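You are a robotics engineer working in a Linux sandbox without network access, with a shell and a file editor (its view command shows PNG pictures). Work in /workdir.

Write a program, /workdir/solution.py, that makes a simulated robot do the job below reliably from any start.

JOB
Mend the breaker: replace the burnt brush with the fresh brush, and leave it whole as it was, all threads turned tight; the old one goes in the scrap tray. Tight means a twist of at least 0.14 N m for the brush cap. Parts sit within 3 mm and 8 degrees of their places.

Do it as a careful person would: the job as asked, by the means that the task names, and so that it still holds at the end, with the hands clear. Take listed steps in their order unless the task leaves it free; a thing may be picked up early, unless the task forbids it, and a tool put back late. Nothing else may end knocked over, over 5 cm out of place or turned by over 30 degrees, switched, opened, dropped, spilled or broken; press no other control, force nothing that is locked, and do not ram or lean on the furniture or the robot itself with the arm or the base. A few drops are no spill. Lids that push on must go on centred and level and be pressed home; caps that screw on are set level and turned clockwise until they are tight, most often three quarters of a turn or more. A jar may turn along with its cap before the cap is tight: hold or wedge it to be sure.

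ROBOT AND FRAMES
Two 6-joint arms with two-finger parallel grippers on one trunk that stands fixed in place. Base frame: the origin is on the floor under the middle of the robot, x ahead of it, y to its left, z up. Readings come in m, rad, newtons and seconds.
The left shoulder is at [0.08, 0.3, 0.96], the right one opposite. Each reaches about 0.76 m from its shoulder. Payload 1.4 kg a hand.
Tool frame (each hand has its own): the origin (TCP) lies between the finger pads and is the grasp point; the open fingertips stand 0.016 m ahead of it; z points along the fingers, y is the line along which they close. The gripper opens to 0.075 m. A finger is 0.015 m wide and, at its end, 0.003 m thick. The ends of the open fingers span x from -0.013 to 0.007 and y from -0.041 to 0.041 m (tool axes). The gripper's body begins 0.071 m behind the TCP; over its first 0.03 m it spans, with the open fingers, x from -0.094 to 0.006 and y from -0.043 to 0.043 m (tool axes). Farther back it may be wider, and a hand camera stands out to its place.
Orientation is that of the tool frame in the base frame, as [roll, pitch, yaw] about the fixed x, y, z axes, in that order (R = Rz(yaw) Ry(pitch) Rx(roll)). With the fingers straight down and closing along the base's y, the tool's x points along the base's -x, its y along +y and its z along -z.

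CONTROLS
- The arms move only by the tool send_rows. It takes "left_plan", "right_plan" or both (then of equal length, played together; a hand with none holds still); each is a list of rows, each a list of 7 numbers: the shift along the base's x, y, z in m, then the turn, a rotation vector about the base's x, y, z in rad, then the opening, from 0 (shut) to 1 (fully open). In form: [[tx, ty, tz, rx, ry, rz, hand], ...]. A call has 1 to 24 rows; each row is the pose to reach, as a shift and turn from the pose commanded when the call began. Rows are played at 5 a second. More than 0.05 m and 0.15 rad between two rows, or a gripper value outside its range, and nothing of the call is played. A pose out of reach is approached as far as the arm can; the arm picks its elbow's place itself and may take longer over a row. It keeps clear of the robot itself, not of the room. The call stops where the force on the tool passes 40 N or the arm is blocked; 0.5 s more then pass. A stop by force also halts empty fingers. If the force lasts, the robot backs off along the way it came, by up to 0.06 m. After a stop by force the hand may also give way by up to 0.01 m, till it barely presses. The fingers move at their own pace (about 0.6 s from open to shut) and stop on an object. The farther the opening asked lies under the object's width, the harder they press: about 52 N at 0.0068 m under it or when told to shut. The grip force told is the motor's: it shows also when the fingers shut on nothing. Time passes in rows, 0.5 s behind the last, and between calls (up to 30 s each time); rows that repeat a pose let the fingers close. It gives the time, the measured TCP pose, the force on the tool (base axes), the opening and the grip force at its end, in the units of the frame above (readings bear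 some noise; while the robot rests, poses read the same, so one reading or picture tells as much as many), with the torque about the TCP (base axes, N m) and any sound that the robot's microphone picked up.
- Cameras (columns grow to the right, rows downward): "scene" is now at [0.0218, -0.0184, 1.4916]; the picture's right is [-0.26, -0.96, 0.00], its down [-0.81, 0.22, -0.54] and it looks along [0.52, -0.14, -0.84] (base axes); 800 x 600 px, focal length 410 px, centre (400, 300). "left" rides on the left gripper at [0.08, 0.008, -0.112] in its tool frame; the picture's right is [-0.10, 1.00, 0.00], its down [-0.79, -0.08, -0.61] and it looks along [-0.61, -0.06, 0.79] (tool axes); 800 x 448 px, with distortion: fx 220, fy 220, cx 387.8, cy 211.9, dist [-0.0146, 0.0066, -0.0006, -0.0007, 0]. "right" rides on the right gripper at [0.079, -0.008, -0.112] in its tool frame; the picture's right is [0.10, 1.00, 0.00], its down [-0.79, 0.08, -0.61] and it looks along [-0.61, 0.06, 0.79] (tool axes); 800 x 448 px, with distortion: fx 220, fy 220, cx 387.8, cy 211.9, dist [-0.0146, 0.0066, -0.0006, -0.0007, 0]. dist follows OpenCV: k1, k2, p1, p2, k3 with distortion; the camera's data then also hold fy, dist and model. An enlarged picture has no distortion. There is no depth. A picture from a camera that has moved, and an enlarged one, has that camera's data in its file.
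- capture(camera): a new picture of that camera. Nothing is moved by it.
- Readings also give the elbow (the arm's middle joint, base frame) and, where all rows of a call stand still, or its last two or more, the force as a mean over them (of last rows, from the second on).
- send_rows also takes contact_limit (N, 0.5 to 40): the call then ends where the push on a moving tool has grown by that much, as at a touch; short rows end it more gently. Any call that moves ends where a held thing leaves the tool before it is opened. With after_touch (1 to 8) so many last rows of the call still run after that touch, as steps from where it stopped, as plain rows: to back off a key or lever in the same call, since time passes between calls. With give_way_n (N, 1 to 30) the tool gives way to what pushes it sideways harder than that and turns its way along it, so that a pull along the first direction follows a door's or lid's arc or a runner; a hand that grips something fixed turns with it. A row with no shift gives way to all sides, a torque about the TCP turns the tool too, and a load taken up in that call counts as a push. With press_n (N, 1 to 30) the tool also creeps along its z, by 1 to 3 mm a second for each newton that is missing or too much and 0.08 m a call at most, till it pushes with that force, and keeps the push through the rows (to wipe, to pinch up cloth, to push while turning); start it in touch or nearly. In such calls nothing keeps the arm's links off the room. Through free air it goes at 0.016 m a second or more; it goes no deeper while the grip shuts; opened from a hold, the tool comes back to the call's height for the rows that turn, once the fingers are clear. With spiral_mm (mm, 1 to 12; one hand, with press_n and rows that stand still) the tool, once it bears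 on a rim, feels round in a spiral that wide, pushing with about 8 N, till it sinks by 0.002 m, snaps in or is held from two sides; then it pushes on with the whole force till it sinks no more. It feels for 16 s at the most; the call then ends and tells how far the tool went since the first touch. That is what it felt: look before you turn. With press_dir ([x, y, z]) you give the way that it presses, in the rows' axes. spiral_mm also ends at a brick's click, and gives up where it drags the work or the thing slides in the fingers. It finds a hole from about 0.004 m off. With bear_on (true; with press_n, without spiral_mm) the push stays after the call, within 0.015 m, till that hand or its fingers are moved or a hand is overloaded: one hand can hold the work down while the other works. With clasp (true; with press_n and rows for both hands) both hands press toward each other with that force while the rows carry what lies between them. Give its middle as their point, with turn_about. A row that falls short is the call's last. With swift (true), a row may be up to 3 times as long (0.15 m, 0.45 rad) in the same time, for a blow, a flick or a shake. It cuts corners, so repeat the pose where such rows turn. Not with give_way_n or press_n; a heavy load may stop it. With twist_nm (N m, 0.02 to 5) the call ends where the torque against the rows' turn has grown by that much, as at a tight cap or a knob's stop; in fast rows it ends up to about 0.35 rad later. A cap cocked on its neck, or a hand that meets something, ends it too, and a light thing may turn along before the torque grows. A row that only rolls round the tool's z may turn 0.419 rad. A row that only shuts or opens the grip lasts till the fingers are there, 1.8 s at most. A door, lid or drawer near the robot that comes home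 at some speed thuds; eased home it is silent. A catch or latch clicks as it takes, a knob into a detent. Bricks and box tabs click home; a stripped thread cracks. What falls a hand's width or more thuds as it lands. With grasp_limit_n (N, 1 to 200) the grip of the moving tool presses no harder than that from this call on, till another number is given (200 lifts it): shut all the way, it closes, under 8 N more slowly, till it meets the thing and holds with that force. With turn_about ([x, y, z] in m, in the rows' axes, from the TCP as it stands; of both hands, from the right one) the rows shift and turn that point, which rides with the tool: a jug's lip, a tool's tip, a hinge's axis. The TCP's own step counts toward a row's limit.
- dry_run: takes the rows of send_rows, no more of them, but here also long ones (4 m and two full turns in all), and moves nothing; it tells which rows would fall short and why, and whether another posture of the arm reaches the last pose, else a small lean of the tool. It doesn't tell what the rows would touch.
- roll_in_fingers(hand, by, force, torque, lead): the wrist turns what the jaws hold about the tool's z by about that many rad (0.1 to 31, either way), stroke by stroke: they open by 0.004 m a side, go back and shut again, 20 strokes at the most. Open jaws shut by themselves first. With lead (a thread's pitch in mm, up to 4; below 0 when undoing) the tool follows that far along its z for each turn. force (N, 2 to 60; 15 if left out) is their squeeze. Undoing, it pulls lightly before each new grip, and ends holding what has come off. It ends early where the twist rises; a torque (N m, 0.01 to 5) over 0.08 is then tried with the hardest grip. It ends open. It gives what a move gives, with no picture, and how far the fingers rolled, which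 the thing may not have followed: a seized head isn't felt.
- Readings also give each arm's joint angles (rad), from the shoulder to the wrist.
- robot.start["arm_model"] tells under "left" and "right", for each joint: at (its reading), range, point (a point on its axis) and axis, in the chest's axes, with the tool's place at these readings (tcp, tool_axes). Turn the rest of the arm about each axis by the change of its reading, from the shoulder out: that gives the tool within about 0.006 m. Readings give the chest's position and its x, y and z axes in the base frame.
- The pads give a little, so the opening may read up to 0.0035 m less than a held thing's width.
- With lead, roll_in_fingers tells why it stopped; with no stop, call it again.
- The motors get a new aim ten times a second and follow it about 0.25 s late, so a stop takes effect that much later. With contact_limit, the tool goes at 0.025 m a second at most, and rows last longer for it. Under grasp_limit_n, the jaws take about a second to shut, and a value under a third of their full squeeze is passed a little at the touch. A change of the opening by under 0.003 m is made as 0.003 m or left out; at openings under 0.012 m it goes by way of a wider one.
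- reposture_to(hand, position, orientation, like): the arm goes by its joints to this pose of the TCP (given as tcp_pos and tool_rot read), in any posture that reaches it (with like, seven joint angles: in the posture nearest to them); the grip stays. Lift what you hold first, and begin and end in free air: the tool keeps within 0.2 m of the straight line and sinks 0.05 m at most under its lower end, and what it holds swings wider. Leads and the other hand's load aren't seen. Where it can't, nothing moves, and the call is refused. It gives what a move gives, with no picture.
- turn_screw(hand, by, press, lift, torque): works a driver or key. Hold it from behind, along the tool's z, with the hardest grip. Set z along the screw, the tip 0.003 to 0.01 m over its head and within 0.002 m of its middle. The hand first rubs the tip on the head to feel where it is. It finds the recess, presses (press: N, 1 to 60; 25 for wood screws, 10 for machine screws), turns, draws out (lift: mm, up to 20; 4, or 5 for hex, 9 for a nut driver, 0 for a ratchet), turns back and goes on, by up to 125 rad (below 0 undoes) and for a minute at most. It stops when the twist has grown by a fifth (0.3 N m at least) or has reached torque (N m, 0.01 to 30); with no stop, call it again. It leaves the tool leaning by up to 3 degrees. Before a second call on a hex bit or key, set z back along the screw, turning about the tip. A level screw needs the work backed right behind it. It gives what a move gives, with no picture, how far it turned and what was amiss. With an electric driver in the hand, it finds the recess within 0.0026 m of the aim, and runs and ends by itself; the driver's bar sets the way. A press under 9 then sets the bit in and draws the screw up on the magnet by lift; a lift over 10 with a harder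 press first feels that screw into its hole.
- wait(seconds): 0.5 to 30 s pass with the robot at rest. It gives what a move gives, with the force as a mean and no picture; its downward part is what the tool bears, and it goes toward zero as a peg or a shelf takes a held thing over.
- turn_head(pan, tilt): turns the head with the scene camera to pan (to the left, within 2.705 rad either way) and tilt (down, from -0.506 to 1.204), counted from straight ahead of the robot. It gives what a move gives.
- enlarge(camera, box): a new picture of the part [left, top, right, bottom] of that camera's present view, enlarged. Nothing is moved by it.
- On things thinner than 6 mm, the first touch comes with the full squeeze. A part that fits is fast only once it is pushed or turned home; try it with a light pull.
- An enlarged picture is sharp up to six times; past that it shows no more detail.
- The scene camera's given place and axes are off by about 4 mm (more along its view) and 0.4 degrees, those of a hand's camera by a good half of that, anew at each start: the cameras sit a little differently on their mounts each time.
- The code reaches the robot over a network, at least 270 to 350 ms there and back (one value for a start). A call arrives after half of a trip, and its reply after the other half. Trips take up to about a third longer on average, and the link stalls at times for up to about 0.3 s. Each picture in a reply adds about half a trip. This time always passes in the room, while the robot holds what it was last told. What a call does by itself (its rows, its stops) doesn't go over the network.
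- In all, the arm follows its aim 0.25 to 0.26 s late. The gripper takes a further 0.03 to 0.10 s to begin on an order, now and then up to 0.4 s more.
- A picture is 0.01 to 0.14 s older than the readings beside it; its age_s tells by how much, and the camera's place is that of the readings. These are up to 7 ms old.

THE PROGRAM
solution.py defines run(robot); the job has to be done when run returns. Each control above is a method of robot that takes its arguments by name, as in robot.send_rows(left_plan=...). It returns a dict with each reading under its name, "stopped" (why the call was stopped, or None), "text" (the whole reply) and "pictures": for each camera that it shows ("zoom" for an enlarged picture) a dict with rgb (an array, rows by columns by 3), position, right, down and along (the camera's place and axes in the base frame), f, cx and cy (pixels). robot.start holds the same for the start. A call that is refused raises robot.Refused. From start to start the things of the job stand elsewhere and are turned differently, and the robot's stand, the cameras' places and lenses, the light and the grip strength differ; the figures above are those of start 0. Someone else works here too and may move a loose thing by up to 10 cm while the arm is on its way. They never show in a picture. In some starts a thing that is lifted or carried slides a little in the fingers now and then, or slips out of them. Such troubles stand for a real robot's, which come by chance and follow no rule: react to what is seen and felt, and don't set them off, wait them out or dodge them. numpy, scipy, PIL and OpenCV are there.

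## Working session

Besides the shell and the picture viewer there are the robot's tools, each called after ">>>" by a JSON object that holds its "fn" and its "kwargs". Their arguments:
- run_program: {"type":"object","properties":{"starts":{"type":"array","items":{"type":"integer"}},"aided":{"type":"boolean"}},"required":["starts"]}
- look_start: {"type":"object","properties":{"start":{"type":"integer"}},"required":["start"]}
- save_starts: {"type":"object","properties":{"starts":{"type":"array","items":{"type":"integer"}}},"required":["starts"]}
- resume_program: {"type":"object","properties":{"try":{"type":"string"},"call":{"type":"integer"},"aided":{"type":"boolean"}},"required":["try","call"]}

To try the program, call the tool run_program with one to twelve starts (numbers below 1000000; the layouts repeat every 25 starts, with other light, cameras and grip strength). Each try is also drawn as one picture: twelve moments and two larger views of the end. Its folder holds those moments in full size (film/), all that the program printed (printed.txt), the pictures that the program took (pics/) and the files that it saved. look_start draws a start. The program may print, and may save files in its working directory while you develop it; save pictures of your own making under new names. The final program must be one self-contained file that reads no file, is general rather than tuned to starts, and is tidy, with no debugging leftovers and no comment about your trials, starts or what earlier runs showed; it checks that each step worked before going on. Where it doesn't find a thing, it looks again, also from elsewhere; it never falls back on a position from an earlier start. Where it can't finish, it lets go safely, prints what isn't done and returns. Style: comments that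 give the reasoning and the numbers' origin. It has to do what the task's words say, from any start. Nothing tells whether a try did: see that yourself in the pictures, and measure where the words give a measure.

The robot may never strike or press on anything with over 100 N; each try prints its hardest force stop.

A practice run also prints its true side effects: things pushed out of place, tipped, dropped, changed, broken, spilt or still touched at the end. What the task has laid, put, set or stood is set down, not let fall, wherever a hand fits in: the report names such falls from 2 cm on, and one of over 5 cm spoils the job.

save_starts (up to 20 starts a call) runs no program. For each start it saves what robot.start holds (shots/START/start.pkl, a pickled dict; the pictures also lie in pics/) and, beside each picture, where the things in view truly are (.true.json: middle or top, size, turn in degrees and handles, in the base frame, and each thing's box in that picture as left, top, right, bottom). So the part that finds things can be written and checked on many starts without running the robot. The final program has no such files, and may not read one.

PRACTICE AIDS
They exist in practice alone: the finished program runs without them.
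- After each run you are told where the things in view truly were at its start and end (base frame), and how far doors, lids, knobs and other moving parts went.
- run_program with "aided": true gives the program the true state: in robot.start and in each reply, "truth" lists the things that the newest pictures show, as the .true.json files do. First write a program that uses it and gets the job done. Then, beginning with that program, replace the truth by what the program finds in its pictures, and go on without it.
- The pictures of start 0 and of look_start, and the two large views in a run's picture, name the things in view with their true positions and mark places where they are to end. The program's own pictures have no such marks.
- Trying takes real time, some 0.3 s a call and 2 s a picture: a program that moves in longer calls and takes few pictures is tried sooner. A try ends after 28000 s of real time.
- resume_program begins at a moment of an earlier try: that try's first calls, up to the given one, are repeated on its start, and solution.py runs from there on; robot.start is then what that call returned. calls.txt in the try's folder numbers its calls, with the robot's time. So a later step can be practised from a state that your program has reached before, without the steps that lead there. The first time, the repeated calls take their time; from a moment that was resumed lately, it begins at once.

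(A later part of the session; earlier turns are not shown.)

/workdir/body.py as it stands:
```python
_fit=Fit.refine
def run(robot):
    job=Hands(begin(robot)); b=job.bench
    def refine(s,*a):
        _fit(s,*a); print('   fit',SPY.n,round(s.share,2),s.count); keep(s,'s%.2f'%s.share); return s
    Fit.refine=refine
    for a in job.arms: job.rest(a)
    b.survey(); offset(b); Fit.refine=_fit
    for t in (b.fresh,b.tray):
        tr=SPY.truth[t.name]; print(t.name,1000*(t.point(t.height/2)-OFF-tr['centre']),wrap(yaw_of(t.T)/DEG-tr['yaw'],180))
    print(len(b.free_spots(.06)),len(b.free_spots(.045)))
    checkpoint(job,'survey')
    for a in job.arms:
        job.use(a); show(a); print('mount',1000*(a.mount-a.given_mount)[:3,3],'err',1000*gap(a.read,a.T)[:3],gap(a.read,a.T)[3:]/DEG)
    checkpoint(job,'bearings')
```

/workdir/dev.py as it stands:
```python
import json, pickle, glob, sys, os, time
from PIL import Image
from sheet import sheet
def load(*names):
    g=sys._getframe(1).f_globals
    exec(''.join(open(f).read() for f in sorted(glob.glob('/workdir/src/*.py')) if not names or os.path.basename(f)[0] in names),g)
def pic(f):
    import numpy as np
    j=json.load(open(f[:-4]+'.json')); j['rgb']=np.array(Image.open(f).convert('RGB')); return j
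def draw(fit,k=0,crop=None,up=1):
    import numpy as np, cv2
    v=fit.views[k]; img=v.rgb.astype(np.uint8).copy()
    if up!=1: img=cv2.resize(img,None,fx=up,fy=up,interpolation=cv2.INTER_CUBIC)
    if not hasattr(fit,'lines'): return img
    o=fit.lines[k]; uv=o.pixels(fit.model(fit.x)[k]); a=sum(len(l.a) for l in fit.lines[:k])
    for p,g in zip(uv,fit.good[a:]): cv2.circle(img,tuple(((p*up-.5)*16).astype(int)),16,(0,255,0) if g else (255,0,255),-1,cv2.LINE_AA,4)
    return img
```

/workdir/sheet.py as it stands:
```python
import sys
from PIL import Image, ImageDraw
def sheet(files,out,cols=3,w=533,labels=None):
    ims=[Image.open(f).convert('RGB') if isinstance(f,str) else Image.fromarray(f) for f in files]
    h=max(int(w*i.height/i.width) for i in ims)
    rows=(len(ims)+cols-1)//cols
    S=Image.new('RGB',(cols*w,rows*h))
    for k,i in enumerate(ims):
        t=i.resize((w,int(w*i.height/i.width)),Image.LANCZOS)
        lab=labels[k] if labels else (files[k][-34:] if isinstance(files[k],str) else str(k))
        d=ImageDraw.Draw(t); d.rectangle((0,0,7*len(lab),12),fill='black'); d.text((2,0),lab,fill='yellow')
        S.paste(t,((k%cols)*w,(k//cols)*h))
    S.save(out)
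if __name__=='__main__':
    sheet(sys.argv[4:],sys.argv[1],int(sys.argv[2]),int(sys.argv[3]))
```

View /workdir/v/a.png

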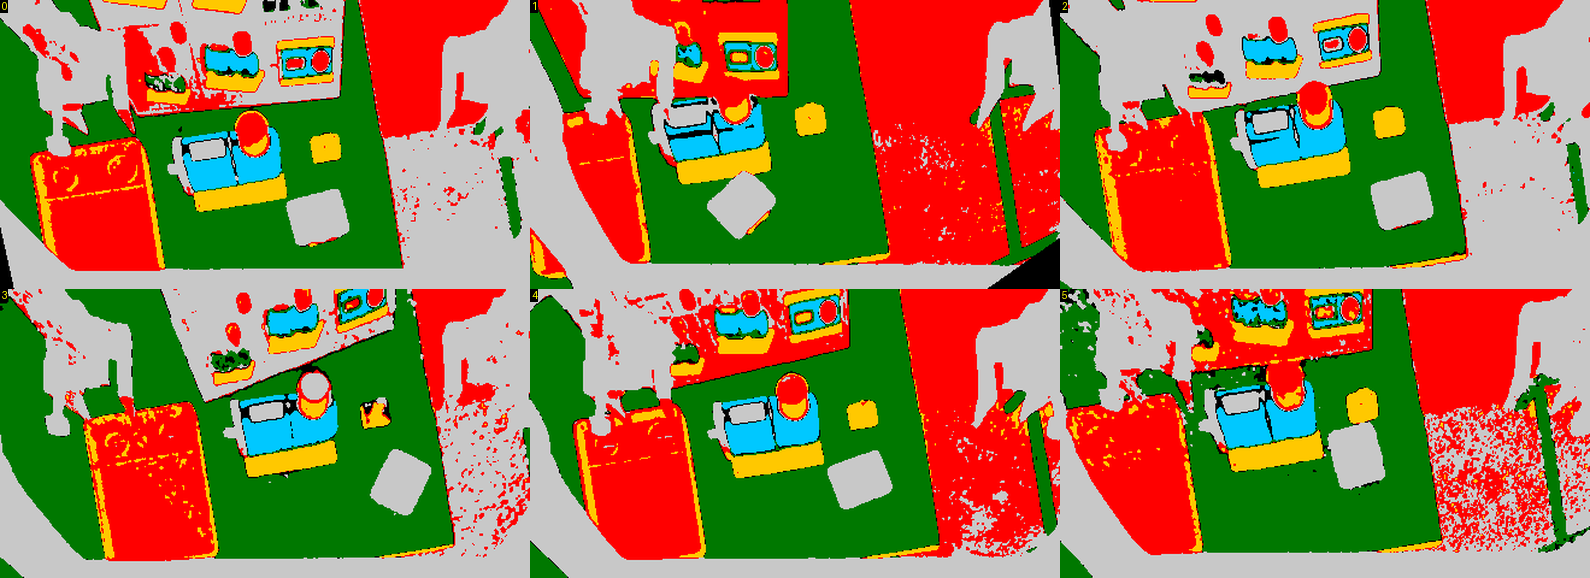

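```bash
cd /workdir && ls && wc -l src/*.py harness.py body.py dev.py && cat src/a_geom.py src/b_fit.py
```

```text
__pycache__
ba.py
body.py
col.py
conv.py
crop.py
dev.py
errm.py
errm2.py
fit3.py
fit4.py
fitdims.py
fitdims2.py
fitfing.py
fitfing2.py
fitfing3.py
harness.py
kin.py
lag.py
lag2.py
lib0.py
mk.sh
pics
rect.py
runs
sheet.py
shots
solution.py
src
start0
t_est.py
t_sur.py
tri.py
v
x_arm.py
  101 src/a_geom.py
  205 src/b_fit.py
  107 src/c_shapes.py
  227 src/d_arm.py
   65 src/e_look.py
  159 src/f_bench.py
  148 src/g_hands.py
    2 src/z_run.py
   67 harness.py
   15 body.py
   17 dev.py
 1113 total
import cv2
import numpy as np
from scipy.ndimage import gaussian_filter1d, map_coordinates
from scipy.spatial.transform import Rotation

MM = 0.001
DEG = np.pi / 180
UP = np.array([0.0, 0.0, 1.0])


class Trouble(Exception):
    """A step did not work out; the text says what was seen or felt."""


# ---------------------------------------------------------------- poses (4 x 4 matrices)

def pose(p=(0, 0, 0), R=None):
    T = np.eye(4)
    T[:3, 3] = p
    if R is not None:
        T[:3, :3] = R
    return T


def rot(v):
    return cv2.Rodrigues(np.array(v, float))[0]


def rotvec(R):
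    return Rotation.from_matrix(R).as_rotvec()


def from_axes(axes):
    """The true rotation nearest to three rounded axes."""
    return Rotation.from_matrix(np.array(axes, float).T).as_matrix()


def inv(T):
    return pose(-T[:3, :3].T @ T[:3, 3], T[:3, :3].T)


def apply(T, P):
    return np.asarray(P, float) @ T[:3, :3].T + T[:3, 3]


def nudged(T, x):
    """T shifted by x[:3] and turned about its own origin by x[3:], both in the outer axes."""
    return pose(T[:3, 3] + x[:3], rot(x[3:6]) @ T[:3, :3])


def gap(T, goal):
    """The nudge that takes T to goal."""
    return np.r_[goal[:3, 3] - T[:3, 3], rotvec(goal[:3, :3] @ T[:3, :3].T)]


def raised(T, dz):
    return pose(UP * dz) @ T


def turned(T, centre, angle):
    """T turned about the plumb line through centre."""
    return upright(centre, angle) @ pose(-np.asarray(centre)) @ T


def line(T, goal, step=0.035, turn=0.11):
    """Evenly spaced poses after T up to goal; the steps leave room under a row's limits."""
    d = gap(T, goal)
    n = int(np.ceil(max(norm(d[:3]) / step, norm(d[3:]) / turn, 1e-9)))
    return [nudged(T, d * (i + 1) / n) for i in range(n)]


def upright(p, yaw=0.0):
    return pose(p, rot(UP * yaw))


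def yaw_of(T):
    return np.arctan2(T[1, 0], T[0, 0])


def tilt_of(T):
    return np.arccos(np.clip(T[2, 2], -1, 1))


def norm(v):
    return float(np.linalg.norm(v))


def wrap(a, period=2 * np.pi):
    return (a + period / 2) % period - period / 2


def tool_axes(heading, lean):
    """Fingers down, then leaning by `lean` toward `heading`; the jaws close level."""
    return rot(UP * heading) @ rot([0, -lean, 0]) @ np.diag([-1.0, 1.0, -1.0])


def spread(x, y, z, rx, ry, rz):
    """How far a pose may be off (one sigma), given in mm and degrees."""
    return np.array([x * MM, y * MM, z * MM, rx * DEG, ry * DEG, rz * DEG])


# ---------------------------------------------------------------- fitting outlines to pictures

# A part's outline is sought as a step in a mix of log(R, G, B): brightness and colour cast
# only add constants to these, so the steps keep their size under any light.
RED, TEAL, WOOD, BRASS = (1, -1, 0), (-1, 0, 1), (1, 0, -1), (0.6, 0.4, -1)
DARK, BRIGHT, WHITE, GREY = (-0.3, -0.4, -0.3), (0.3, 0.4, 0.3), (1, 0, 0), (0.8, -1.6, 0.8)
# Each cue has three mixes, of which the strongest counts: glossy parts change with the view.
CUES = {
    'red': [RED] * 3, 'teal': [TEAL] * 3, 'wood': [WOOD] * 3, 'brass': [BRASS] * 3,
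    'white': [WHITE] * 3, 'bright': [BRIGHT] * 3, 'dark': [DARK] * 3,
    'grey': [GREY] * 3, 'black': [DARK, GREY, GREY], 'glossy': [DARK, BRIGHT, GREY],
}


def box(x, y, z):
    return np.array([(a, b, c) for a in x for b in y for c in z], float)


def lathe(profile, n=48):
    """Corners of a round solid about z, from its (radius, height) pairs."""
    a = np.arange(n) * 2 * np.pi / n
    return np.vstack([np.c_[r * np.cos(a), r * np.sin(a), np.full(n, z)] for r, z in profile])


def placed(T, parts):
    """A shape is a list of convex parts (corners, cue), the nearest first; cue None only hides."""
    return [(apply(T, V), cue) for V, cue in parts]


def hiding(parts):
    return [(V, None) for V, _ in parts]


class View:
    """An undistorted picture and the pose at which its camera was read."""

    def __init__(self, pic):
        rgb = np.asarray(pic['rgb'])
        self.f, self.c = float(pic['f']), np.array([pic['cx'], pic['cy']], float)
        if pic.get('dist') is not None and np.any(pic['dist']):
            K = np.array([[self.f, 0, self.c[0] - 0.5], [0, self.f, self.c[1] - 0.5], [0, 0, 1]])
            rgb = cv2.undistort(rgb, K, np.array(pic['dist'], float))
        self.rgb = rgb.astype(np.float32)
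        self.log = np.log(cv2.GaussianBlur(self.rgb, (0, 0), 0.8) + 12)
        self.read = pose(pic['position'], from_axes([pic['right'], pic['down'], pic['along']]))
        self.size = np.array(rgb.shape[1::-1])

    def project(self, P):
        """Pixels of points given in the camera's own frame."""
        return self.f * P[..., :2] / np.maximum(P[..., 2:], 0.01) + self.c

    def on_level(self, cam, uv, z):
        """Where the rays of pixels uv meet the height z, the camera standing at cam."""
        uv = np.asarray(uv, float)
        ray = np.concatenate([(uv - self.c) / self.f, np.ones(uv.shape[:-1] + (1,))], -1)
        ray = ray @ cam[:3, :3].T
        return cam[:3, 3] + ray * (z - cam[2, 3]) / np.minimum(ray[..., 2:], -1e-3)


def sample(img, uv):
    """Bilinear look-up; pixel centres lie at half numbers."""
    flat = (uv.reshape(-1, 2) - 0.5).T[::-1]
    out = [map_coordinates(img[..., k], flat, order=1, mode='nearest') for k in range(3)]
    return np.stack(out, -1).reshape(uv.shape[:-1] + (3,))


class Outline:
    """Points along the visible outline of parts (in the camera's frame), tied to their corners."""

    def __init__(self, view, parts, step=6.0, margin=4):
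        self.view = view
        hidden = np.zeros(view.size[::-1], np.uint8)
        rows, first = [np.zeros((0, 15))], 0
        for k, (V, cue) in enumerate(parts):
            if V[:, 2].min() > 0.015:
                uv = view.project(V)
                hull = cv2.convexHull(uv.astype(np.float32), returnPoints=False).ravel()
                if cue and len(hull) > 2:
                    rows.append(self._walk(uv, hull, first, k, cue, step, hidden))
                corners = np.clip(uv[hull] - 0.5, -9000, 9000).round().astype(np.int32)
                cv2.fillConvexPoly(hidden, corners, 1)
                cv2.polylines(hidden, [corners], True, 1, 2 * margin)
            first += len(V)
        rows = np.vstack(rows)
        self.a, self.b, self.part = rows[:, :3].T.astype(int)
        self.t, self.normal, self.cue = rows[:, 3:4], rows[:, 4:6], rows[:, 6:].reshape(-1, 3, 3)

    def _walk(self, uv, hull, first, k, cue, step, hidden):
        nxt = np.roll(hull, -1)
        d = uv[nxt] - uv[hull]
        length = np.hypot(*d.T) + 1e-9
        ends = np.cumsum(length)
        s = np.arange(step / 2, min(ends[-1], 20000), step)
        i = np.searchsorted(ends, s)
        t = 1 - (ends[i] - s) / length[i]
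        p = uv[hull[i]] + d[i] * t[:, None]
        n = d[i][:, ::-1] * [1, -1] / length[i, None]
        n *= np.sign(((p - uv[hull].mean(0)) * n).sum(1))[:, None]
        ok = ((p > 5) & (p < self.view.size - 5)).all(1)
        ok[ok] = hidden[p[ok, 1].astype(int), p[ok, 0].astype(int)] == 0
        return np.c_[hull[i] + first, nxt[i] + first, np.full(len(s), k), t, n,
                     np.tile(np.ravel(CUES[cue]), (len(s), 1))][ok]

    def pixels(self, parts):
        V = np.vstack([V for V, _ in parts])
        return self.view.project(V[self.a] * (1 - self.t) + V[self.b] * self.t)

    def seek(self, uv, reach):
        """For each point the way along its normal to the best edge within reach, and its contrast."""
        s = np.arange(-reach - 5, reach + 5.01, 0.5)
        line = uv[:, None] + s[:, None] * self.normal[:, None]
        along = self.normal[:, None, ::-1] * [1.5, -1.5]
        rgb = sum(sample(self.view.rgb, line + k * along) for k in (-1, 0, 1)) / 3
        log = np.log(gaussian_filter1d(rgb, 1.0, axis=1) + 12)
        drop = -6 * gaussian_filter1d(log, 2.4, axis=1, order=1)
        drop = np.einsum('nsc,nkc->nsk', drop, self.cue).max(2)
        peak = (drop >= np.roll(drop, 1, 1)) & (drop >= np.roll(drop, -1, 1)) & (abs(s) <= reach)
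        score = np.tanh(drop / 0.25) * peak * np.exp(-0.5 * (s / (1.2 * reach)) ** 2)
        j = np.clip(score.argmax(1), 10, len(s) - 11)
        rows = np.arange(len(uv))[:, None]
        # The log shifts an edge toward its dark side, so the fine place is taken from the plain
        # colours: the steepest point of the change from the inner to the outer colour.
        near = rgb[rows, j[:, None] + np.arange(-10, 11)]
        change = near[:, 14:17].mean(1) - near[:, 4:7].mean(1)
        slope = gaussian_filter1d((near * change[:, None]).sum(2), 1.6, axis=1, order=1)
        m = 7 + slope[:, 7:14].argmax(1)
        lo, mid, hi = slope[rows, m[:, None] + [-1, 0, 1]].T
        fine = m - 10 + np.clip(0.5 * (lo - hi) / np.minimum(lo - 2 * mid + hi, -1e-6), -1, 1)
        return s[j] + 0.5 * fine, (drop * (score > 0))[rows[:, 0], j]


class Fit:
    """Moves the numbers x of model(x), a list of parts for each view, till the outlines match.

    spread is how far x may lie from zero (one sigma). share is the part of the outline that
    found its edge, spread_left what doubt remains.
    """

    def __init__(self, views, model, spread, start=None):
        self.views, self.model, self.spread = views, model, np.asarray(spread, float)
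        self.x = np.zeros(len(self.spread)) if start is None else np.array(start, float)
        self.share, self.count, self.spread_left = 0.0, 0, self.spread

    def _linear(self, step):
        parts = self.model(self.x)
        lines = [Outline(v, p, step) for v, p in zip(self.views, parts)]
        uv = [o.pixels(p) for o, p in zip(lines, parts)]
        moved = [self.model(self.x + 1e-3 * e) for e in np.diag(self.spread)]
        J = [np.stack([o.pixels(m[k]) - uv[k] for m in moved], -1) / (1e-3 * self.spread)
             for k, o in enumerate(lines)]
        return lines, uv, J

    def search(self, widths=(32, 22, 15, 10, 7, 5), tries=700, seed=0):
        """Coarse stage: an ever narrower random search for the best inside-outside contrast."""
        rng = np.random.default_rng(seed)
        cov = np.diag(self.spread ** 2)
        for width in widths:
            lines, uv, J = self._linear(14.0)
            if sum(map(len, uv)) < 8:
                break
            soft = [cv2.GaussianBlur(v.log, (0, 0), width / 3) for v in self.views]
            dx = np.zeros(len(self.x))
            for _ in range(2):
                trial = dx + rng.standard_normal((tries, len(dx))) @ np.linalg.cholesky(cov).T
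                score = -0.4 * (((self.x + trial) / self.spread) ** 2).sum(1)
                for o, p, j, img in zip(lines, uv, J, soft):
                    at = p + np.einsum('nij,tj->tni', j, trial)
                    ends = [np.clip(at + k * 0.6 * width * o.normal, 0, o.view.size - 1).astype(int)
                            for k in (-1, 1)]
                    inner, outer = [img[e[..., 1], e[..., 0]] for e in ends]
                    contrast = np.einsum('tnc,nkc->tnk', inner - outer, o.cue).max(2)
                    score += np.tanh(contrast / 0.3).sum(1)
                best = trial[np.argsort(-score)[:tries // 12]]
                dx = best.mean(0)
                cov = 0.3 * cov + np.atleast_2d(np.cov(best.T))
            self.x = self.x + dx
        return self

    def refine(self, reaches=(10, 7, 5, 3, 3)):
        """Fine stage: least squares on the found edges, with outliers weighed down."""
        prior = np.diag(self.spread ** -2.0)
        for reach in reaches:
            lines, uv, J = self._linear(5.0)
            if sum(map(len, uv)) < 8:
                self.share, self.count = 0.0, 0
                break
            found = [o.seek(p, reach) if len(p) else (np.zeros(0),) * 2 for o, p in zip(lines, uv)]
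            way, contrast = [np.concatenate(c) for c in zip(*found)]
            A = np.vstack([np.einsum('ni,nij->nj', o.normal, j) for o, j in zip(lines, J)])
            trust = np.clip(contrast / 0.12 - 0.3, 0, 1)
            dx = np.zeros(len(self.x))
            for scale in np.geomspace(reach, max(0.7, reach / 5), 6):
                # Neighbouring points err together: about eight count as one of half a pixel.
                w = trust / (1 + ((way - A @ dx) / scale) ** 2) ** 2 / (8 * 0.5 ** 2)
                H = (A.T * w) @ A + prior
                dx = np.linalg.solve(H, (A.T * w) @ way - prior @ self.x)
            self.x = self.x + dx
            self.lines, self.left = lines, way - A @ dx
            self.good = (abs(self.left) < 1.5) & (trust > 0.3)
            self.share, self.count = float(self.good.mean()), int(self.good.sum())
            self.cov = np.linalg.inv(H)
            self.spread_left = np.sqrt(np.diag(self.cov))
        return self
```

```bash
cd /workdir && cat src/c_shapes.py src/d_arm.py
```

```text
# ---------------------------------------------------------------- the things' shapes

# All sizes are in metres and were measured by fitting these outlines to close-up pictures.
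# The motor's frame lies on the table under the brush holder, x along the motor away from its
# shaft. Every loose part has its frame in the middle of its foot.
TABLE = 0.74


def lying(profile):
    """A round solid about the motor's axis, from its (radius, x) pairs."""
    return lathe(profile) @ np.array([[0, 0, -1.0], [0, 1, 0], [1, 0, 0]]) + [0, 0, 0.058]


def brick(length, width, low, high):
    return box([-length / 2, length / 2], [-width / 2, width / 2], [low, high])


MOTOR = [
    (lathe([(0.013, 0.1115), (0.013, 0.121)]), 'brass'),                        # holder
    (lathe([(0.0206, 0.111)]), 'bright'),                                       # spigot
    (lathe([(0.0275, 0.106)]), 'bright'),                                       # boss
    (box([-0.1152, -0.0548], [-0.0152, 0.0152], [0.1049]), 'white'),            # label
    (lying([(0.046, -0.137), (0.046, -0.128)]), None),                          # seams
    (lying([(0.046, -0.044), (0.046, -0.03)]), None),
    (lying([(0.046, -0.13), (0.046, -0.04)]), 'teal'),                          # housing
    (lying([(0.044, -0.034), (0.044, 0.0256), (0.04, 0.038), (0.03, 0.044)]), 'teal'),
    (lying([(0.049, -0.1446), (0.049, -0.1369)]), 'white'),                     # flange
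    (box([-0.1393, 0.0437], [-0.062, 0.062], [0, 0.0096]), 'wood'),             # cradle
]
BLOCK = [(brick(0.052, 0.0442, 0, 0.0134), 'wood')]
TRAY = [(brick(0.11, 0.09, 0, 0.028), 'grey')]
COVER = [(lathe([(0.0258, 0), (0.0251, 0.0372), (0.0225, 0.04)]), 'red')]
CAP = [(lathe([(0.0155, 0.03)]), 'glossy'), (lathe([(0.017, 0), (0.017, 0.027)]), 'black')]


def brush(head_cue):
    return [(brick(0.0164, 0.0096, 0.0317, 0.0437), head_cue),
            (brick(0.014, 0.008, 0.023, 0.0317), None),                         # spring
            (brick(0.017, 0.01, 0, 0.022), 'black')]


# Heights over the table at which the parts' feet sit, and the holder's mouth.
COVER_SEAT, CAP_SEAT, BRUSH_SEAT, MOUTH = 0.106, 0.111, 0.092, 0.121
BLOCK_SEAT, TRAY_FLOOR = 0.003, 0.004


PADS = 0.009        # the fingers pinch this far ahead of the TCP, 7 mm behind their tips
# Sections of a finger in the tool frame, measured from its pad: tip, knee and root.
FINGER = [box([0.0065, -0.006], [0, 0.0029], [0.016]), box([0.0063, -0.033], [0, 0.0076], [-0.0103]),
          box([0.006, -0.073], [0, 0.0285], [-0.06])]
PALM = box([-0.094, 0.006], [-0.065, 0.065], [-0.11, -0.06])
HAND_CAMERA = box([0.055, 0.11], [-0.03, 0.03], [-0.135, -0.09])


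def both_fingers(corners, width):
    return [(corners + [0, width / 2, 0]) * [1, side, 1] for side in (1, -1)]


def hand_shape(width):
    tip, knee, root = FINGER
    return [(V, None) for V in both_fingers(np.r_[tip, knee], width)
            + both_fingers(np.r_[knee, root], width) + [PALM]]


def finger_edges(width):
    """The outer edges of the fingers' front faces; the inner edges shine, so they are hidden."""
    tip, knee, root = [V[:2] for V in FINGER]
    inner = np.array([tip[0] - UP * 1.5 * MM, root[0], root[0] + [0, MM, 0]])
    seam = np.array([knee[0], knee[1] - [0, MM, 0], knee[0] - UP * MM])
    parts = [(inner, None), (seam, None), (np.r_[tip, knee], 'black'), (np.r_[knee, root], 'black')]
    return [(V, cue) for corners, cue in parts for V in both_fingers(corners, width)]


def hand_points(width):
    """Points all over the hand, for keeping it clear of things."""
    tip, knee, root = FINGER
    finger = np.vstack([a + (b - a) * t for a, b in ((tip, knee), (knee, root)) for t in (0, 0.33, 0.67)])
    solids = [box(*np.linspace(V.min(0), V.max(0), n).T) for V, n in ((PALM, 5), (HAND_CAMERA, 3))]
    return np.vstack(both_fingers(finger, width) + solids)


class Thing:
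    """A shape and where it is believed to be.

    Loose parts also have their width between the jaws and the height at which they are pinched.
    """

    def __init__(self, name, shape, T, width=0.0, grip=0.0, is_round=False):
        self.name, self.shape, self.T = name, shape, T
        self.width, self.grip, self.is_round = width, grip, is_round
        self.low = np.array([V.min(0) for V, _ in shape])
        self.high = np.array([V.max(0) for V, _ in shape])
        self.height = self.high[:, 2].max()
        self.corners = box(*np.c_[self.low.min(0), self.high.max(0)])

    def point(self, height=0.0):
        return apply(self.T, UP * height)

    def top(self):
        return apply(self.T, self.corners)[:, 2].max()

    def distance(self, P):
        """How near the points P come to the boxes round its parts."""
        P = apply(inv(self.T), P)[:, None]
        return np.linalg.norm(np.maximum(np.maximum(self.low - P, P - self.high), 0), axis=2).min()


# ---------------------------------------------------------------- the arms

JAWS = 0.075
# Friction lets each joint trail its aim by this much, and it takes about PRESLIDE of travel to
# build that lag up; both were measured by reversing small moves in free air.
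LAG = np.array([0.27, 0.58, 0.56, 0.45, 0.42, 0.40]) * DEG
PRESLIDE = 0.2 * DEG
GEAR_PLAY = 0.15 * DEG


class Chain:
    """An arm's joints as the robot itself reckons them."""

    def __init__(self, start, side):
        model = start['arm_model'][side]
        real = [i for i, (low, high) in enumerate(model['range']) if high > low]
        chest = pose(start['chest position'], from_axes(start['chest axes']))
        self.home = np.array(model['at'])[real]
        self.low, self.high = np.array(model['range'])[real].T
        self.points = apply(chest, model['point'])[real]
        axes = np.array(model['axis'])[real] @ chest[:3, :3].T
        self.axes = axes / np.linalg.norm(axes, axis=1, keepdims=True)
        self.tool = chest @ pose(model['tcp'], from_axes(model['tool_axes']))

    def forward(self, q):
        """The tool's pose, its Jacobian and a point on each joint."""
        T, axes, points = np.eye(4), np.zeros((6, 3)), np.zeros((6, 3))
        for i, (axis, point) in enumerate(zip(self.axes, self.points)):
            axes[i], points[i] = T[:3, :3] @ axis, apply(T, point)
            R = rot(axis * (q[i] - self.home[i]))
            T = T @ pose(point - R @ point, R)
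        T = T @ self.tool
        return T, np.c_[np.cross(axes, T[:3, 3] - points), axes].T, points

    def solve(self, goal, q):
        """Joint angles for goal, sought from q, and by how much they miss it."""
        weight = np.array([1, 1, 1, 0.2, 0.2, 0.2])
        for _ in range(30):
            T, J, _ = self.forward(q)
            miss, J = gap(T, goal) * weight, J * weight[:, None]
            if norm(miss) < 1e-5:
                break
            dq = np.linalg.solve(J.T @ J + 2e-5 * np.eye(6), J.T @ miss)
            q = np.clip(q + dq * min(1, 0.4 / max(abs(dq).max(), 1e-9)), self.low, self.high)
        return q, norm(miss)


class Errors:
    """A Kalman filter on why the tool is not where it is read.

    Its state has six numbers each for the joints' zeros, their sag under the arm's weight, their
    gear play, the arm's base, and a rest that fades as the arm moves on.
    """
    REST = spread(0.8, 0.8, 0.8, 0.17, 0.17, 0.12)

    def __init__(self, chain):
        self.chain, self.play = chain, np.zeros(6)
        self.x = np.zeros(30)
        self.x[12] = -0.8 * GEAR_PLAY       # no weight holds the base joint to one side of its play
        self.P = np.diag(np.r_[np.array([1, 1.5, 1.5, 4, 2, 3]) * DEG, [1 * DEG] * 6, [0.06 * DEG] * 6,
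                               spread(25, 15, 10, 0.7, 0.7, 1), self.REST] ** 2)
        # However large the joints' errors, the fingertips lie within a centimetre or so.
        F = self.effect(chain.home)[:3]
        self.P -= self.P @ F.T @ np.linalg.solve(F @ self.P @ F.T + np.eye(3) * 0.011 ** 2, F @ self.P)

    def effect(self, q):
        """The matrix from the state to the nudge from the read to the true tool."""
        T, J, points = self.chain.forward(q)
        # Rough link masses in kg: only the way the load changes with posture matters.
        links = [(1, 1.2, (points[1] + points[2]) / 2), (2, 1.0, (points[2] + points[3]) / 2),
                 (3, 0.4, points[4]), (5, 0.8, (points[5] + T[:3, 3]) / 2)]
        load = sum((np.arange(6) <= last) * mass * ((c - points)[:, 0] * J[4] - (c - points)[:, 1] * J[3])
                   for last, mass, c in links)
        base = np.eye(6)
        base[:3, 3:] = np.cross(np.eye(3), T[:3, 3] - points[0]).T
        return np.c_[J, J * load, J * self.play, base, np.eye(6)]

    def moved(self, dq):
        self.play = np.clip(self.play + dq / GEAR_PLAY, -1, 1)
        keep = np.r_[np.ones(24), [np.exp(-norm(dq) / 0.5 - min(norm(dq), 0.02))] * 6]
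        self.x *= keep
        self.P *= np.outer(keep, keep)
        self.P[24:, 24:] += np.diag(self.REST ** 2 * (1 - keep[24:] ** 2))

    def belief(self, q):
        """The nudge and its covariance, with a little room for the outlines' own faults."""
        F = self.effect(q)
        return F @ self.x, F @ self.P @ F.T + np.diag(spread(0.2, 0.2, 0.2, 0.06, 0.06, 0.06) ** 2)

    def learn(self, q, mean, cov):
        """Takes over what a picture has made of belief(q)."""
        before, doubt = self.belief(q)
        gain = np.linalg.solve(doubt, self.effect(q) @ self.P).T
        self.x += gain @ (mean - before)
        self.P -= gain @ (doubt - cov) @ gain.T
        self.P = (self.P + self.P.T) / 2


class Arm:
    """Moves a hand by its true pose, and keeps track of the thing in it."""

    def __init__(self, robot, side):
        self.robot, self.side = robot, side
        self.chain = Chain(robot.start, side)
        self.errors = Errors(self.chain)
        self.q, self.lag = self.chain.home, np.zeros(6)
        self.held, self.hold = None, np.eye(4)
        self.take(robot.start)
        self.opening, self.sign = self.width, 1 if side == 'left' else -1
        self.lens = View(robot.start['pictures'][side])
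        self.given_mount = self.mount = inv(self.read) @ self.lens.read
        self.knows_itself = False

    def take(self, reply):
        def get(name):
            return np.array(reply[f'{self.side}_{name}'], float)

        self.force, self.torque = get('wrist_force'), get('wrist_torque')
        self.width, self.text = float(get('gripper_width')), reply['text']
        self.stands_at(pose(get('tcp_pos'), Rotation.from_euler('xyz', get('tool_rot')).as_matrix()))

    def stands_at(self, read):
        q = self.chain.solve(read, self.q)[0]
        self.errors.moved(q - self.q)
        self.read, self.q, self.lag = read, q, self.lag + self.q - q
        self.update()

    def update(self):
        self.T = nudged(self.read, self.errors.effect(self.q) @ self.errors.x)
        if self.held:
            self.held.T = self.T @ self.hold

    def joints_for(self, goal, q):
        """Joint readings that put the true tool at goal, and by how much they miss it."""
        for _ in range(2):
            q, miss = self.chain.solve(nudged(goal, -self.errors.effect(q) @ self.errors.x), q)
        return q, miss

    def reaches(self, goal):
        """Whether goal can be reached with some room at every joint and a bent elbow."""
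        q, miss = self.joints_for(goal, self.chain.home)
        room = np.minimum(q - self.chain.low, self.chain.high - q)
        J = self.chain.forward(q)[1] * [[1], [1], [1], [0.2], [0.2], [0.2]]
        return miss < 1e-4 and room.min() > 3 * DEG and np.linalg.svd(J)[1][-1] > 0.03

    def send(self, rows, **options):
        rows = [[float(v) for v in row] + [float(np.clip(self.opening / JAWS, 0, 1))] for row in rows]
        reply = self.robot.send_rows(**{f'{self.side}_plan': rows}, **options)
        self.take(reply)
        return reply['stopped']

    def follow(self, goals, free=True, **options):
        """Plays true tool poses, one a row, leading each joint by its lag. Returns why it stopped."""
        for k in range(0, len(goals), 24):
            q, lead, rows = self.q, np.clip(self.lag, -LAG, LAG), []
            aim = self.chain.forward(self.q + self.lag)[0]
            for goal in goals[k:k + 24]:
                last, q = q, self.joints_for(goal, q)[0]
                lead += (LAG * np.sign(q - last) - lead) * (1 - np.exp(-abs(q - last) / PRESLIDE))
                rows.append(gap(aim, self.chain.forward(q + lead)[0]))
            self.lag = q + lead - self.q
            stopped = self.send(rows, **options)
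            if stopped or 'press_n' in options:
                self.lag = lead / 2         # the robot has put its aim back near the tool
                return stopped
            if free:
                self.lag = (self.lag + lead) / 2    # what is left over is made up by the next move
        return None

    def move(self, goal, step=0.035):
        """A straight move through free air."""
        for _ in range(3):
            stopped = self.follow(line(self.T, goal, step))
            if not stopped:
                return
            if 'held thing' not in stopped or self.held:
                break
        raise Trouble(f'the {self.side} arm {stopped}')

    def settle(self, goal, within=1.0 * MM):
        """Creeps up on goal; each step lands about a millimetre off, so it may take several."""
        self.move(goal)
        for _ in range(7):
            d = gap(self.T, goal)
            if norm(d[:3]) < within and norm(d[3:]) < 0.6 * DEG * within / MM:
                break
            self.move(goal)

    def jaws(self, opening, force=None):
        """Opens or shuts the fingers where they stand."""
        self.opening = opening
        options = {} if force is None else {'grasp_limit_n': force}
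        for _ in range(4):
            before = self.width
            if self.send([np.zeros(6)], **options):
                self.lag = np.zeros(6)
            if abs(self.width - opening) < 1.5 * MM or abs(self.width - before) < 0.5 * MM:
                break

    def picture(self, at=None, times=2.0):
        """The hand camera's view, enlarged round the point at."""
        if at is None:
            picture = self.robot.capture(camera=self.side)['pictures'][self.side]
        else:
            half = self.lens.size / (2 * times)
            middle = self.lens.project(apply(inv(self.T @ self.mount), at))
            middle = np.clip(middle, half, self.lens.size - half)
            corners = [int(v) for v in np.r_[middle - half, middle + half]]
            picture = self.robot.enlarge(camera=self.side, box=corners)['pictures']['zoom']
        view = View(picture)
        self.stands_at(view.read @ inv(self.given_mount))
        return view

    def find_fingers(self):
        """Finds how the camera really sits on the hand; two openings give the fingers' distance."""
        views, edges = [], []
        for opening in (0.02, JAWS):
            self.jaws(opening)
            views.append(self.picture(apply(self.T, UP * -0.005), 3.6))
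            edges.append(finger_edges(self.width))
        fit = Fit(views, lambda x: [placed(inv(pose(x) @ self.given_mount), e) for e in edges], [2.5 * MM] * 3)
        if fit.search((20, 14, 10, 7, 5, 4)).refine((6, 4, 3, 3)).share < 0.7:
            return False
        self.mount = pose(fit.x) @ self.given_mount
        return True
```

```bash
cd /workdir && cat src/e_look.py src/f_bench.py
```

```text
# ---------------------------------------------------------------- looking with a hand's camera

class Sight:
    """One picture, fitted with the tool's pose and the poses of the loose things.

    loose maps things to their spread; a held thing's is in tool axes, about the pads.
    Things that are neither loose nor fixed only hide what lies behind them.
    """

    def __init__(self, arm, view, things, fixed, loose):
        self.arm, self.fixed, self.loose = arm, fixed, loose
        self.mean, cov = arm.errors.belief(arm.q)
        self.root = np.linalg.cholesky(cov)
        self.hand = Thing('hand', hand_shape(arm.width), arm.T)
        # Seen from above, the taller of two things hides the other.
        others = sorted((t for t in things if t is not arm.held), key=lambda t: -t.top())
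        self.order = [t for t in (arm.held, self.hand) if t] + others
        self.owner = np.concatenate([[k] * len(t.shape) for k, t in enumerate(self.order)])
        self.fit = Fit([view], self.model, np.ones(6 + 6 * len(loose)))

    def poses(self, u):
        arm = self.arm
        tool = nudged(arm.read, self.mean + self.root @ u[:6])
        found = {self.hand: tool, arm.held: tool @ arm.hold}
        for (thing, sigma), x in zip(self.loose.items(), u[6:].reshape(-1, 6)):
            if thing is arm.held:
                found[thing] = tool @ nudged(pose(UP * PADS), sigma * x) @ pose(UP * -PADS) @ arm.hold
            else:
                found[thing] = nudged(thing.T, sigma * x)
        return found

    def model(self, u):
        found = self.poses(u)
        back, parts = inv(found[self.hand] @ self.arm.mount), []
        for thing in self.order:
            shape = thing.shape if thing in self.fixed or thing in self.loose else hiding(thing.shape)
            parts += placed(back @ found.get(thing, thing.T), shape)
        return [parts]

    def tally(self, thing):
        """How many points of a thing's outline are in view, and the share that found an edge."""
        if not self.fit.count:
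            return 0, 0.0
        good = self.fit.good[self.owner[self.fit.lines[0].part] == self.order.index(thing)]
        return len(good), float(good.mean()) if len(good) else 0.0

    def sound(self):
        """A right fit finds about nine tenths of each outline, a wrong one under half."""
        count, share = self.tally(self.fixed[0])
        if count >= 60 and share < 0.62 or count < 60 and not self.loose:
            return False
        return all(count >= 10 and share >= 0.6 for count, share in map(self.tally, self.loose))

    def accept(self):
        arm, u = self.arm, self.fit.x
        found = self.poses(u)
        arm.errors.learn(arm.q, self.mean + self.root @ u[:6],
                         self.root @ self.fit.cov[:6, :6] @ self.root.T)
        for thing in self.loose:
            thing.T = found[thing]
        if arm.held:
            arm.hold = inv(found[self.hand]) @ found[arm.held]
        arm.update()


# ---------------------------------------------------------------- the bench, from the head's camera

class TopView:
    """The head camera's picture laid flat on the table, with its colours taken against the mat's."""
    CELL, CORNER, CELLS = 0.0025, np.array([0.15, -0.5]), (240, 440)

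    def __init__(self, view, camera):
        self.view, self.camera = view, camera
        self.xy = self.CORNER + self.CELL * np.moveaxis(np.indices(self.CELLS), 0, -1)
        self.mat = np.zeros(2)
        tint = self.tint(0.0)[:120]
        green = (tint[..., 0] < -0.06) & (tint[..., 0] > -0.27) & (tint[..., 1] < -0.05)
        if green.sum() < 500:
            raise Trouble('the green mat is not in view')
        self.mat = np.median(tint[green], axis=0)

    def tint(self, height):
        """log(R/G) and log(B/G) of what stands that high over each cell, less the mat's."""
        P = np.dstack([self.xy, np.full(self.CELLS, TABLE + height)])
        uv = self.view.project(apply(inv(self.camera), P))
        log = sample(self.view.log, uv)
        tint = log[..., [0, 2]] - log[..., [1]] - self.mat
        return np.where(((uv > 0) & (uv < self.view.size)).all(2)[..., None], tint, 9.0)

    def mask(self, colour, height):
        """Against the mat grey reads (0.15, 0.12), teal (-0.2, 0.13), wood (0.33, -0.14), red over 0.3."""
        r, b = np.moveaxis(self.tint(height), -1, 0)
        return {'mat': (abs(r) < 0.09) & (abs(b) < 0.075),
                'teal': (r < -0.07) & (b > 0.05),
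                'wood': (r > 0.1) & (b < 0.02) & (r - b > 0.16),
                'grey': (r > 0.06) & (r < 0.26) & (b > 0.055) & (b < 0.3),
                'red': (r > 0.14) & (b > -0.02) & (b < 0.3)}[colour]

    def patches(self, colour, height, length, width, most=3):
        """The best places (score, pose) of a rectangle of that colour with none of it round about."""
        mask = self.mask(colour, height).astype(np.float32)
        n = int((length / 2 + 0.035) / self.CELL)
        grid = self.CELL * np.moveaxis(np.indices((2 * n + 1,) * 2) - n, 0, -1)
        yaws = np.arange(0, 180, 10) * DEG if length > width else [0.0]
        scores = []
        for yaw in yaws:
            out = (abs(grid @ rot(UP * yaw)[:2, :2]) - [length / 2, width / 2]).max(2)
            inside, ring = out <= 0, (out > 0.004) & (out < 0.016)
            scores.append(cv2.filter2D(mask, -1, inside / inside.sum() - ring / ring.sum()))
        best, which, found = np.max(scores, 0), np.argmax(scores, 0), []
        for _ in range(most):
            cell = np.unravel_index(best.argmax(), best.shape)
            if best[cell] > 0.15:
                found.append(upright([*self.xy[cell], TABLE], yaws[which[cell]]))
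            best[np.linalg.norm(self.xy - self.xy[cell], axis=2) < width] = -1
        return found


class Bench:
    """What stands where on the table."""
    # The plate that carries the arms, as it shows in the head camera's picture.
    PLATE = Thing('robot', [(box([-0.3, 0.16], [-0.4, 0.4], [0.7, 0.865]), None)], np.eye(4))

    def __init__(self, robot):
        self.robot = robot
        nowhere = pose([5, 0, 0])
        self.motor = Thing('motor', MOTOR, nowhere)
        self.block = Thing('block', BLOCK, nowhere)
        self.tray = Thing('scrap tray', TRAY, nowhere)
        # The grips keep the fingertips 2 mm or more over whatever the part sits in.
        self.cover = Thing('cover', COVER, nowhere, 0.0505, 0.019, is_round=True)
        self.cap = Thing('cap', CAP, nowhere, 0.0335, 0.015, is_round=True)
        self.burnt = Thing('burnt brush', brush('glossy'), nowhere, 0.0165, 0.041)
        self.fresh = Thing('fresh brush', brush('brass'), nowhere, 0.0165, 0.041)
        self.things = [self.motor, self.block, self.tray, self.cover, self.cap, self.burnt, self.fresh]
        self.fault = np.zeros(6)        # of the head camera's given pose

    def seat(self, height):
        return raised(self.motor.T, height)

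    def face(self, pan, tilt):
        self.robot.turn_head(pan=float(pan), tilt=float(tilt))

    def overview(self):
        self.view = View(self.robot.capture(camera='scene')['pictures']['scene'])
        self.top = TopView(self.view, nudged(self.view.read, self.fault))
        return self.top

    def close_up(self, point, times):
        half = self.view.size / (2 * times)
        middle = np.clip(self.view.project(apply(inv(self.view.read), point)), half, self.view.size - half)
        corners = [int(v) for v in np.r_[middle - half, middle + half]]
        return View(self.robot.enlarge(camera='scene', box=corners)['pictures']['zoom'])

    def fit(self, view, shape, T, sigma, camera_sigma=1e-7, front=()):
        """The share of the outline that fits near T, the pose, and the camera's fault."""
        hiders = [part for thing in front for part in placed(thing.T, hiding(thing.shape))]

        def model(x):
            return [placed(inv(nudged(view.read, self.fault + x[6:])), hiders + placed(nudged(T, x), shape))]

        fit = Fit([view], model, np.r_[sigma + 1e-7, camera_sigma * np.ones(6)])
        fit.search(view.f / 0.8 * np.array([12, 8, 5.5, 4, 3]) * MM, tries=400).refine()
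        return fit.share * (fit.count > 15), nudged(T, fit.x), self.fault + fit.x[6:]

    def find_motor(self):
        shape = placed(pose(UP * COVER_SEAT), COVER) + MOTOR[2:]
        for T in self.top.patches('teal', 0.065, 0.17, 0.09):
            view = self.close_up(T[:3, 3] + UP * 0.06, 3.5)
            # The teal housing's middle lies 45 mm behind the holder, one way or the other.
            share, T, fault = max((self.fit(view, shape, T @ upright([0, 0, 0], flip) @ pose([0.045, 0, 0]),
                                            spread(8, 8, 0, 0, 0, 6), spread(4, 4, 5, 0.4, 0.4, 0.4))
                                   for flip in (0, np.pi)), key=lambda found: found[0])
            if share > 0.6:
                self.motor.T, self.fault = T, fault
                self.cover.T, self.cap.T, self.burnt.T = map(self.seat, (COVER_SEAT, CAP_SEAT, BRUSH_SEAT))
                return True
        return False

    def find(self, thing, shape, colour, height):
        """Finds the block or the tray; both are so near square that either way round is tried."""
        size = thing.high[0] - thing.low[0]
        for T in self.top.patches(colour, height, *size[:2], most=4):
            if self.motor.distance(T[None, :3, 3]) < 0.02:
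                continue
            view = self.close_up(T[:3, 3], 5.0)
            share, T, _ = max((self.fit(view, shape, T @ upright([0, 0, 0], turn), spread(5, 5, 0, 0, 0, 10),
                                        front=[self.motor] * (thing is self.block))
                               for turn in (0, np.pi / 2)), key=lambda found: found[0])
            if share > 0.6:
                thing.T = T
                return True
        return False

    def find_tray(self):
        return self.find(self.tray, TRAY, 'grey', 0.02)

    def find_block(self):
        found = self.find(self.block, placed(pose(UP * BLOCK_SEAT), self.fresh.shape) + BLOCK, 'wood', 0.01)
        self.fresh.T = raised(self.block.T, BLOCK_SEAT)
        return found

    def survey(self):
        """Looks the table over, from further head poses if something is missing."""
        for pan, tilt in ((0.1, 1.1), (0.45, 1.0), (-0.3, 1.0), (0.1, 0.85)):
            self.face(pan, tilt)
            self.overview()
            if self.find_motor() and self.find_block() and self.find_tray():
                return
        raise Trouble('the motor, the fresh brush and the scrap tray are not all in view')

    def room(self, P, but=()):
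        """How near the points P come to anything that stands on the table, or to the robot."""
        return min(t.distance(P) for t in self.things + [self.PLATE] if t not in but)

    def free_spots(self, radius):
        """Places on a centimetre grid with bare mat that far round, the nearest to the holder first."""
        bare = cv2.medianBlur(self.top.mask('mat', 0.0).astype(np.uint8), 5)
        clear = cv2.distanceTransform(np.pad(bare, 1), cv2.DIST_L2, 5)[1:-1, 1:-1] * self.top.CELL
        spots = self.top.xy[::4, ::4][clear[::4, ::4] >= radius]
        spots = spots[np.argsort(np.linalg.norm(spots - self.motor.point()[:2], axis=1))]
        return [upright([x, y, TABLE]) for x, y in spots]
```

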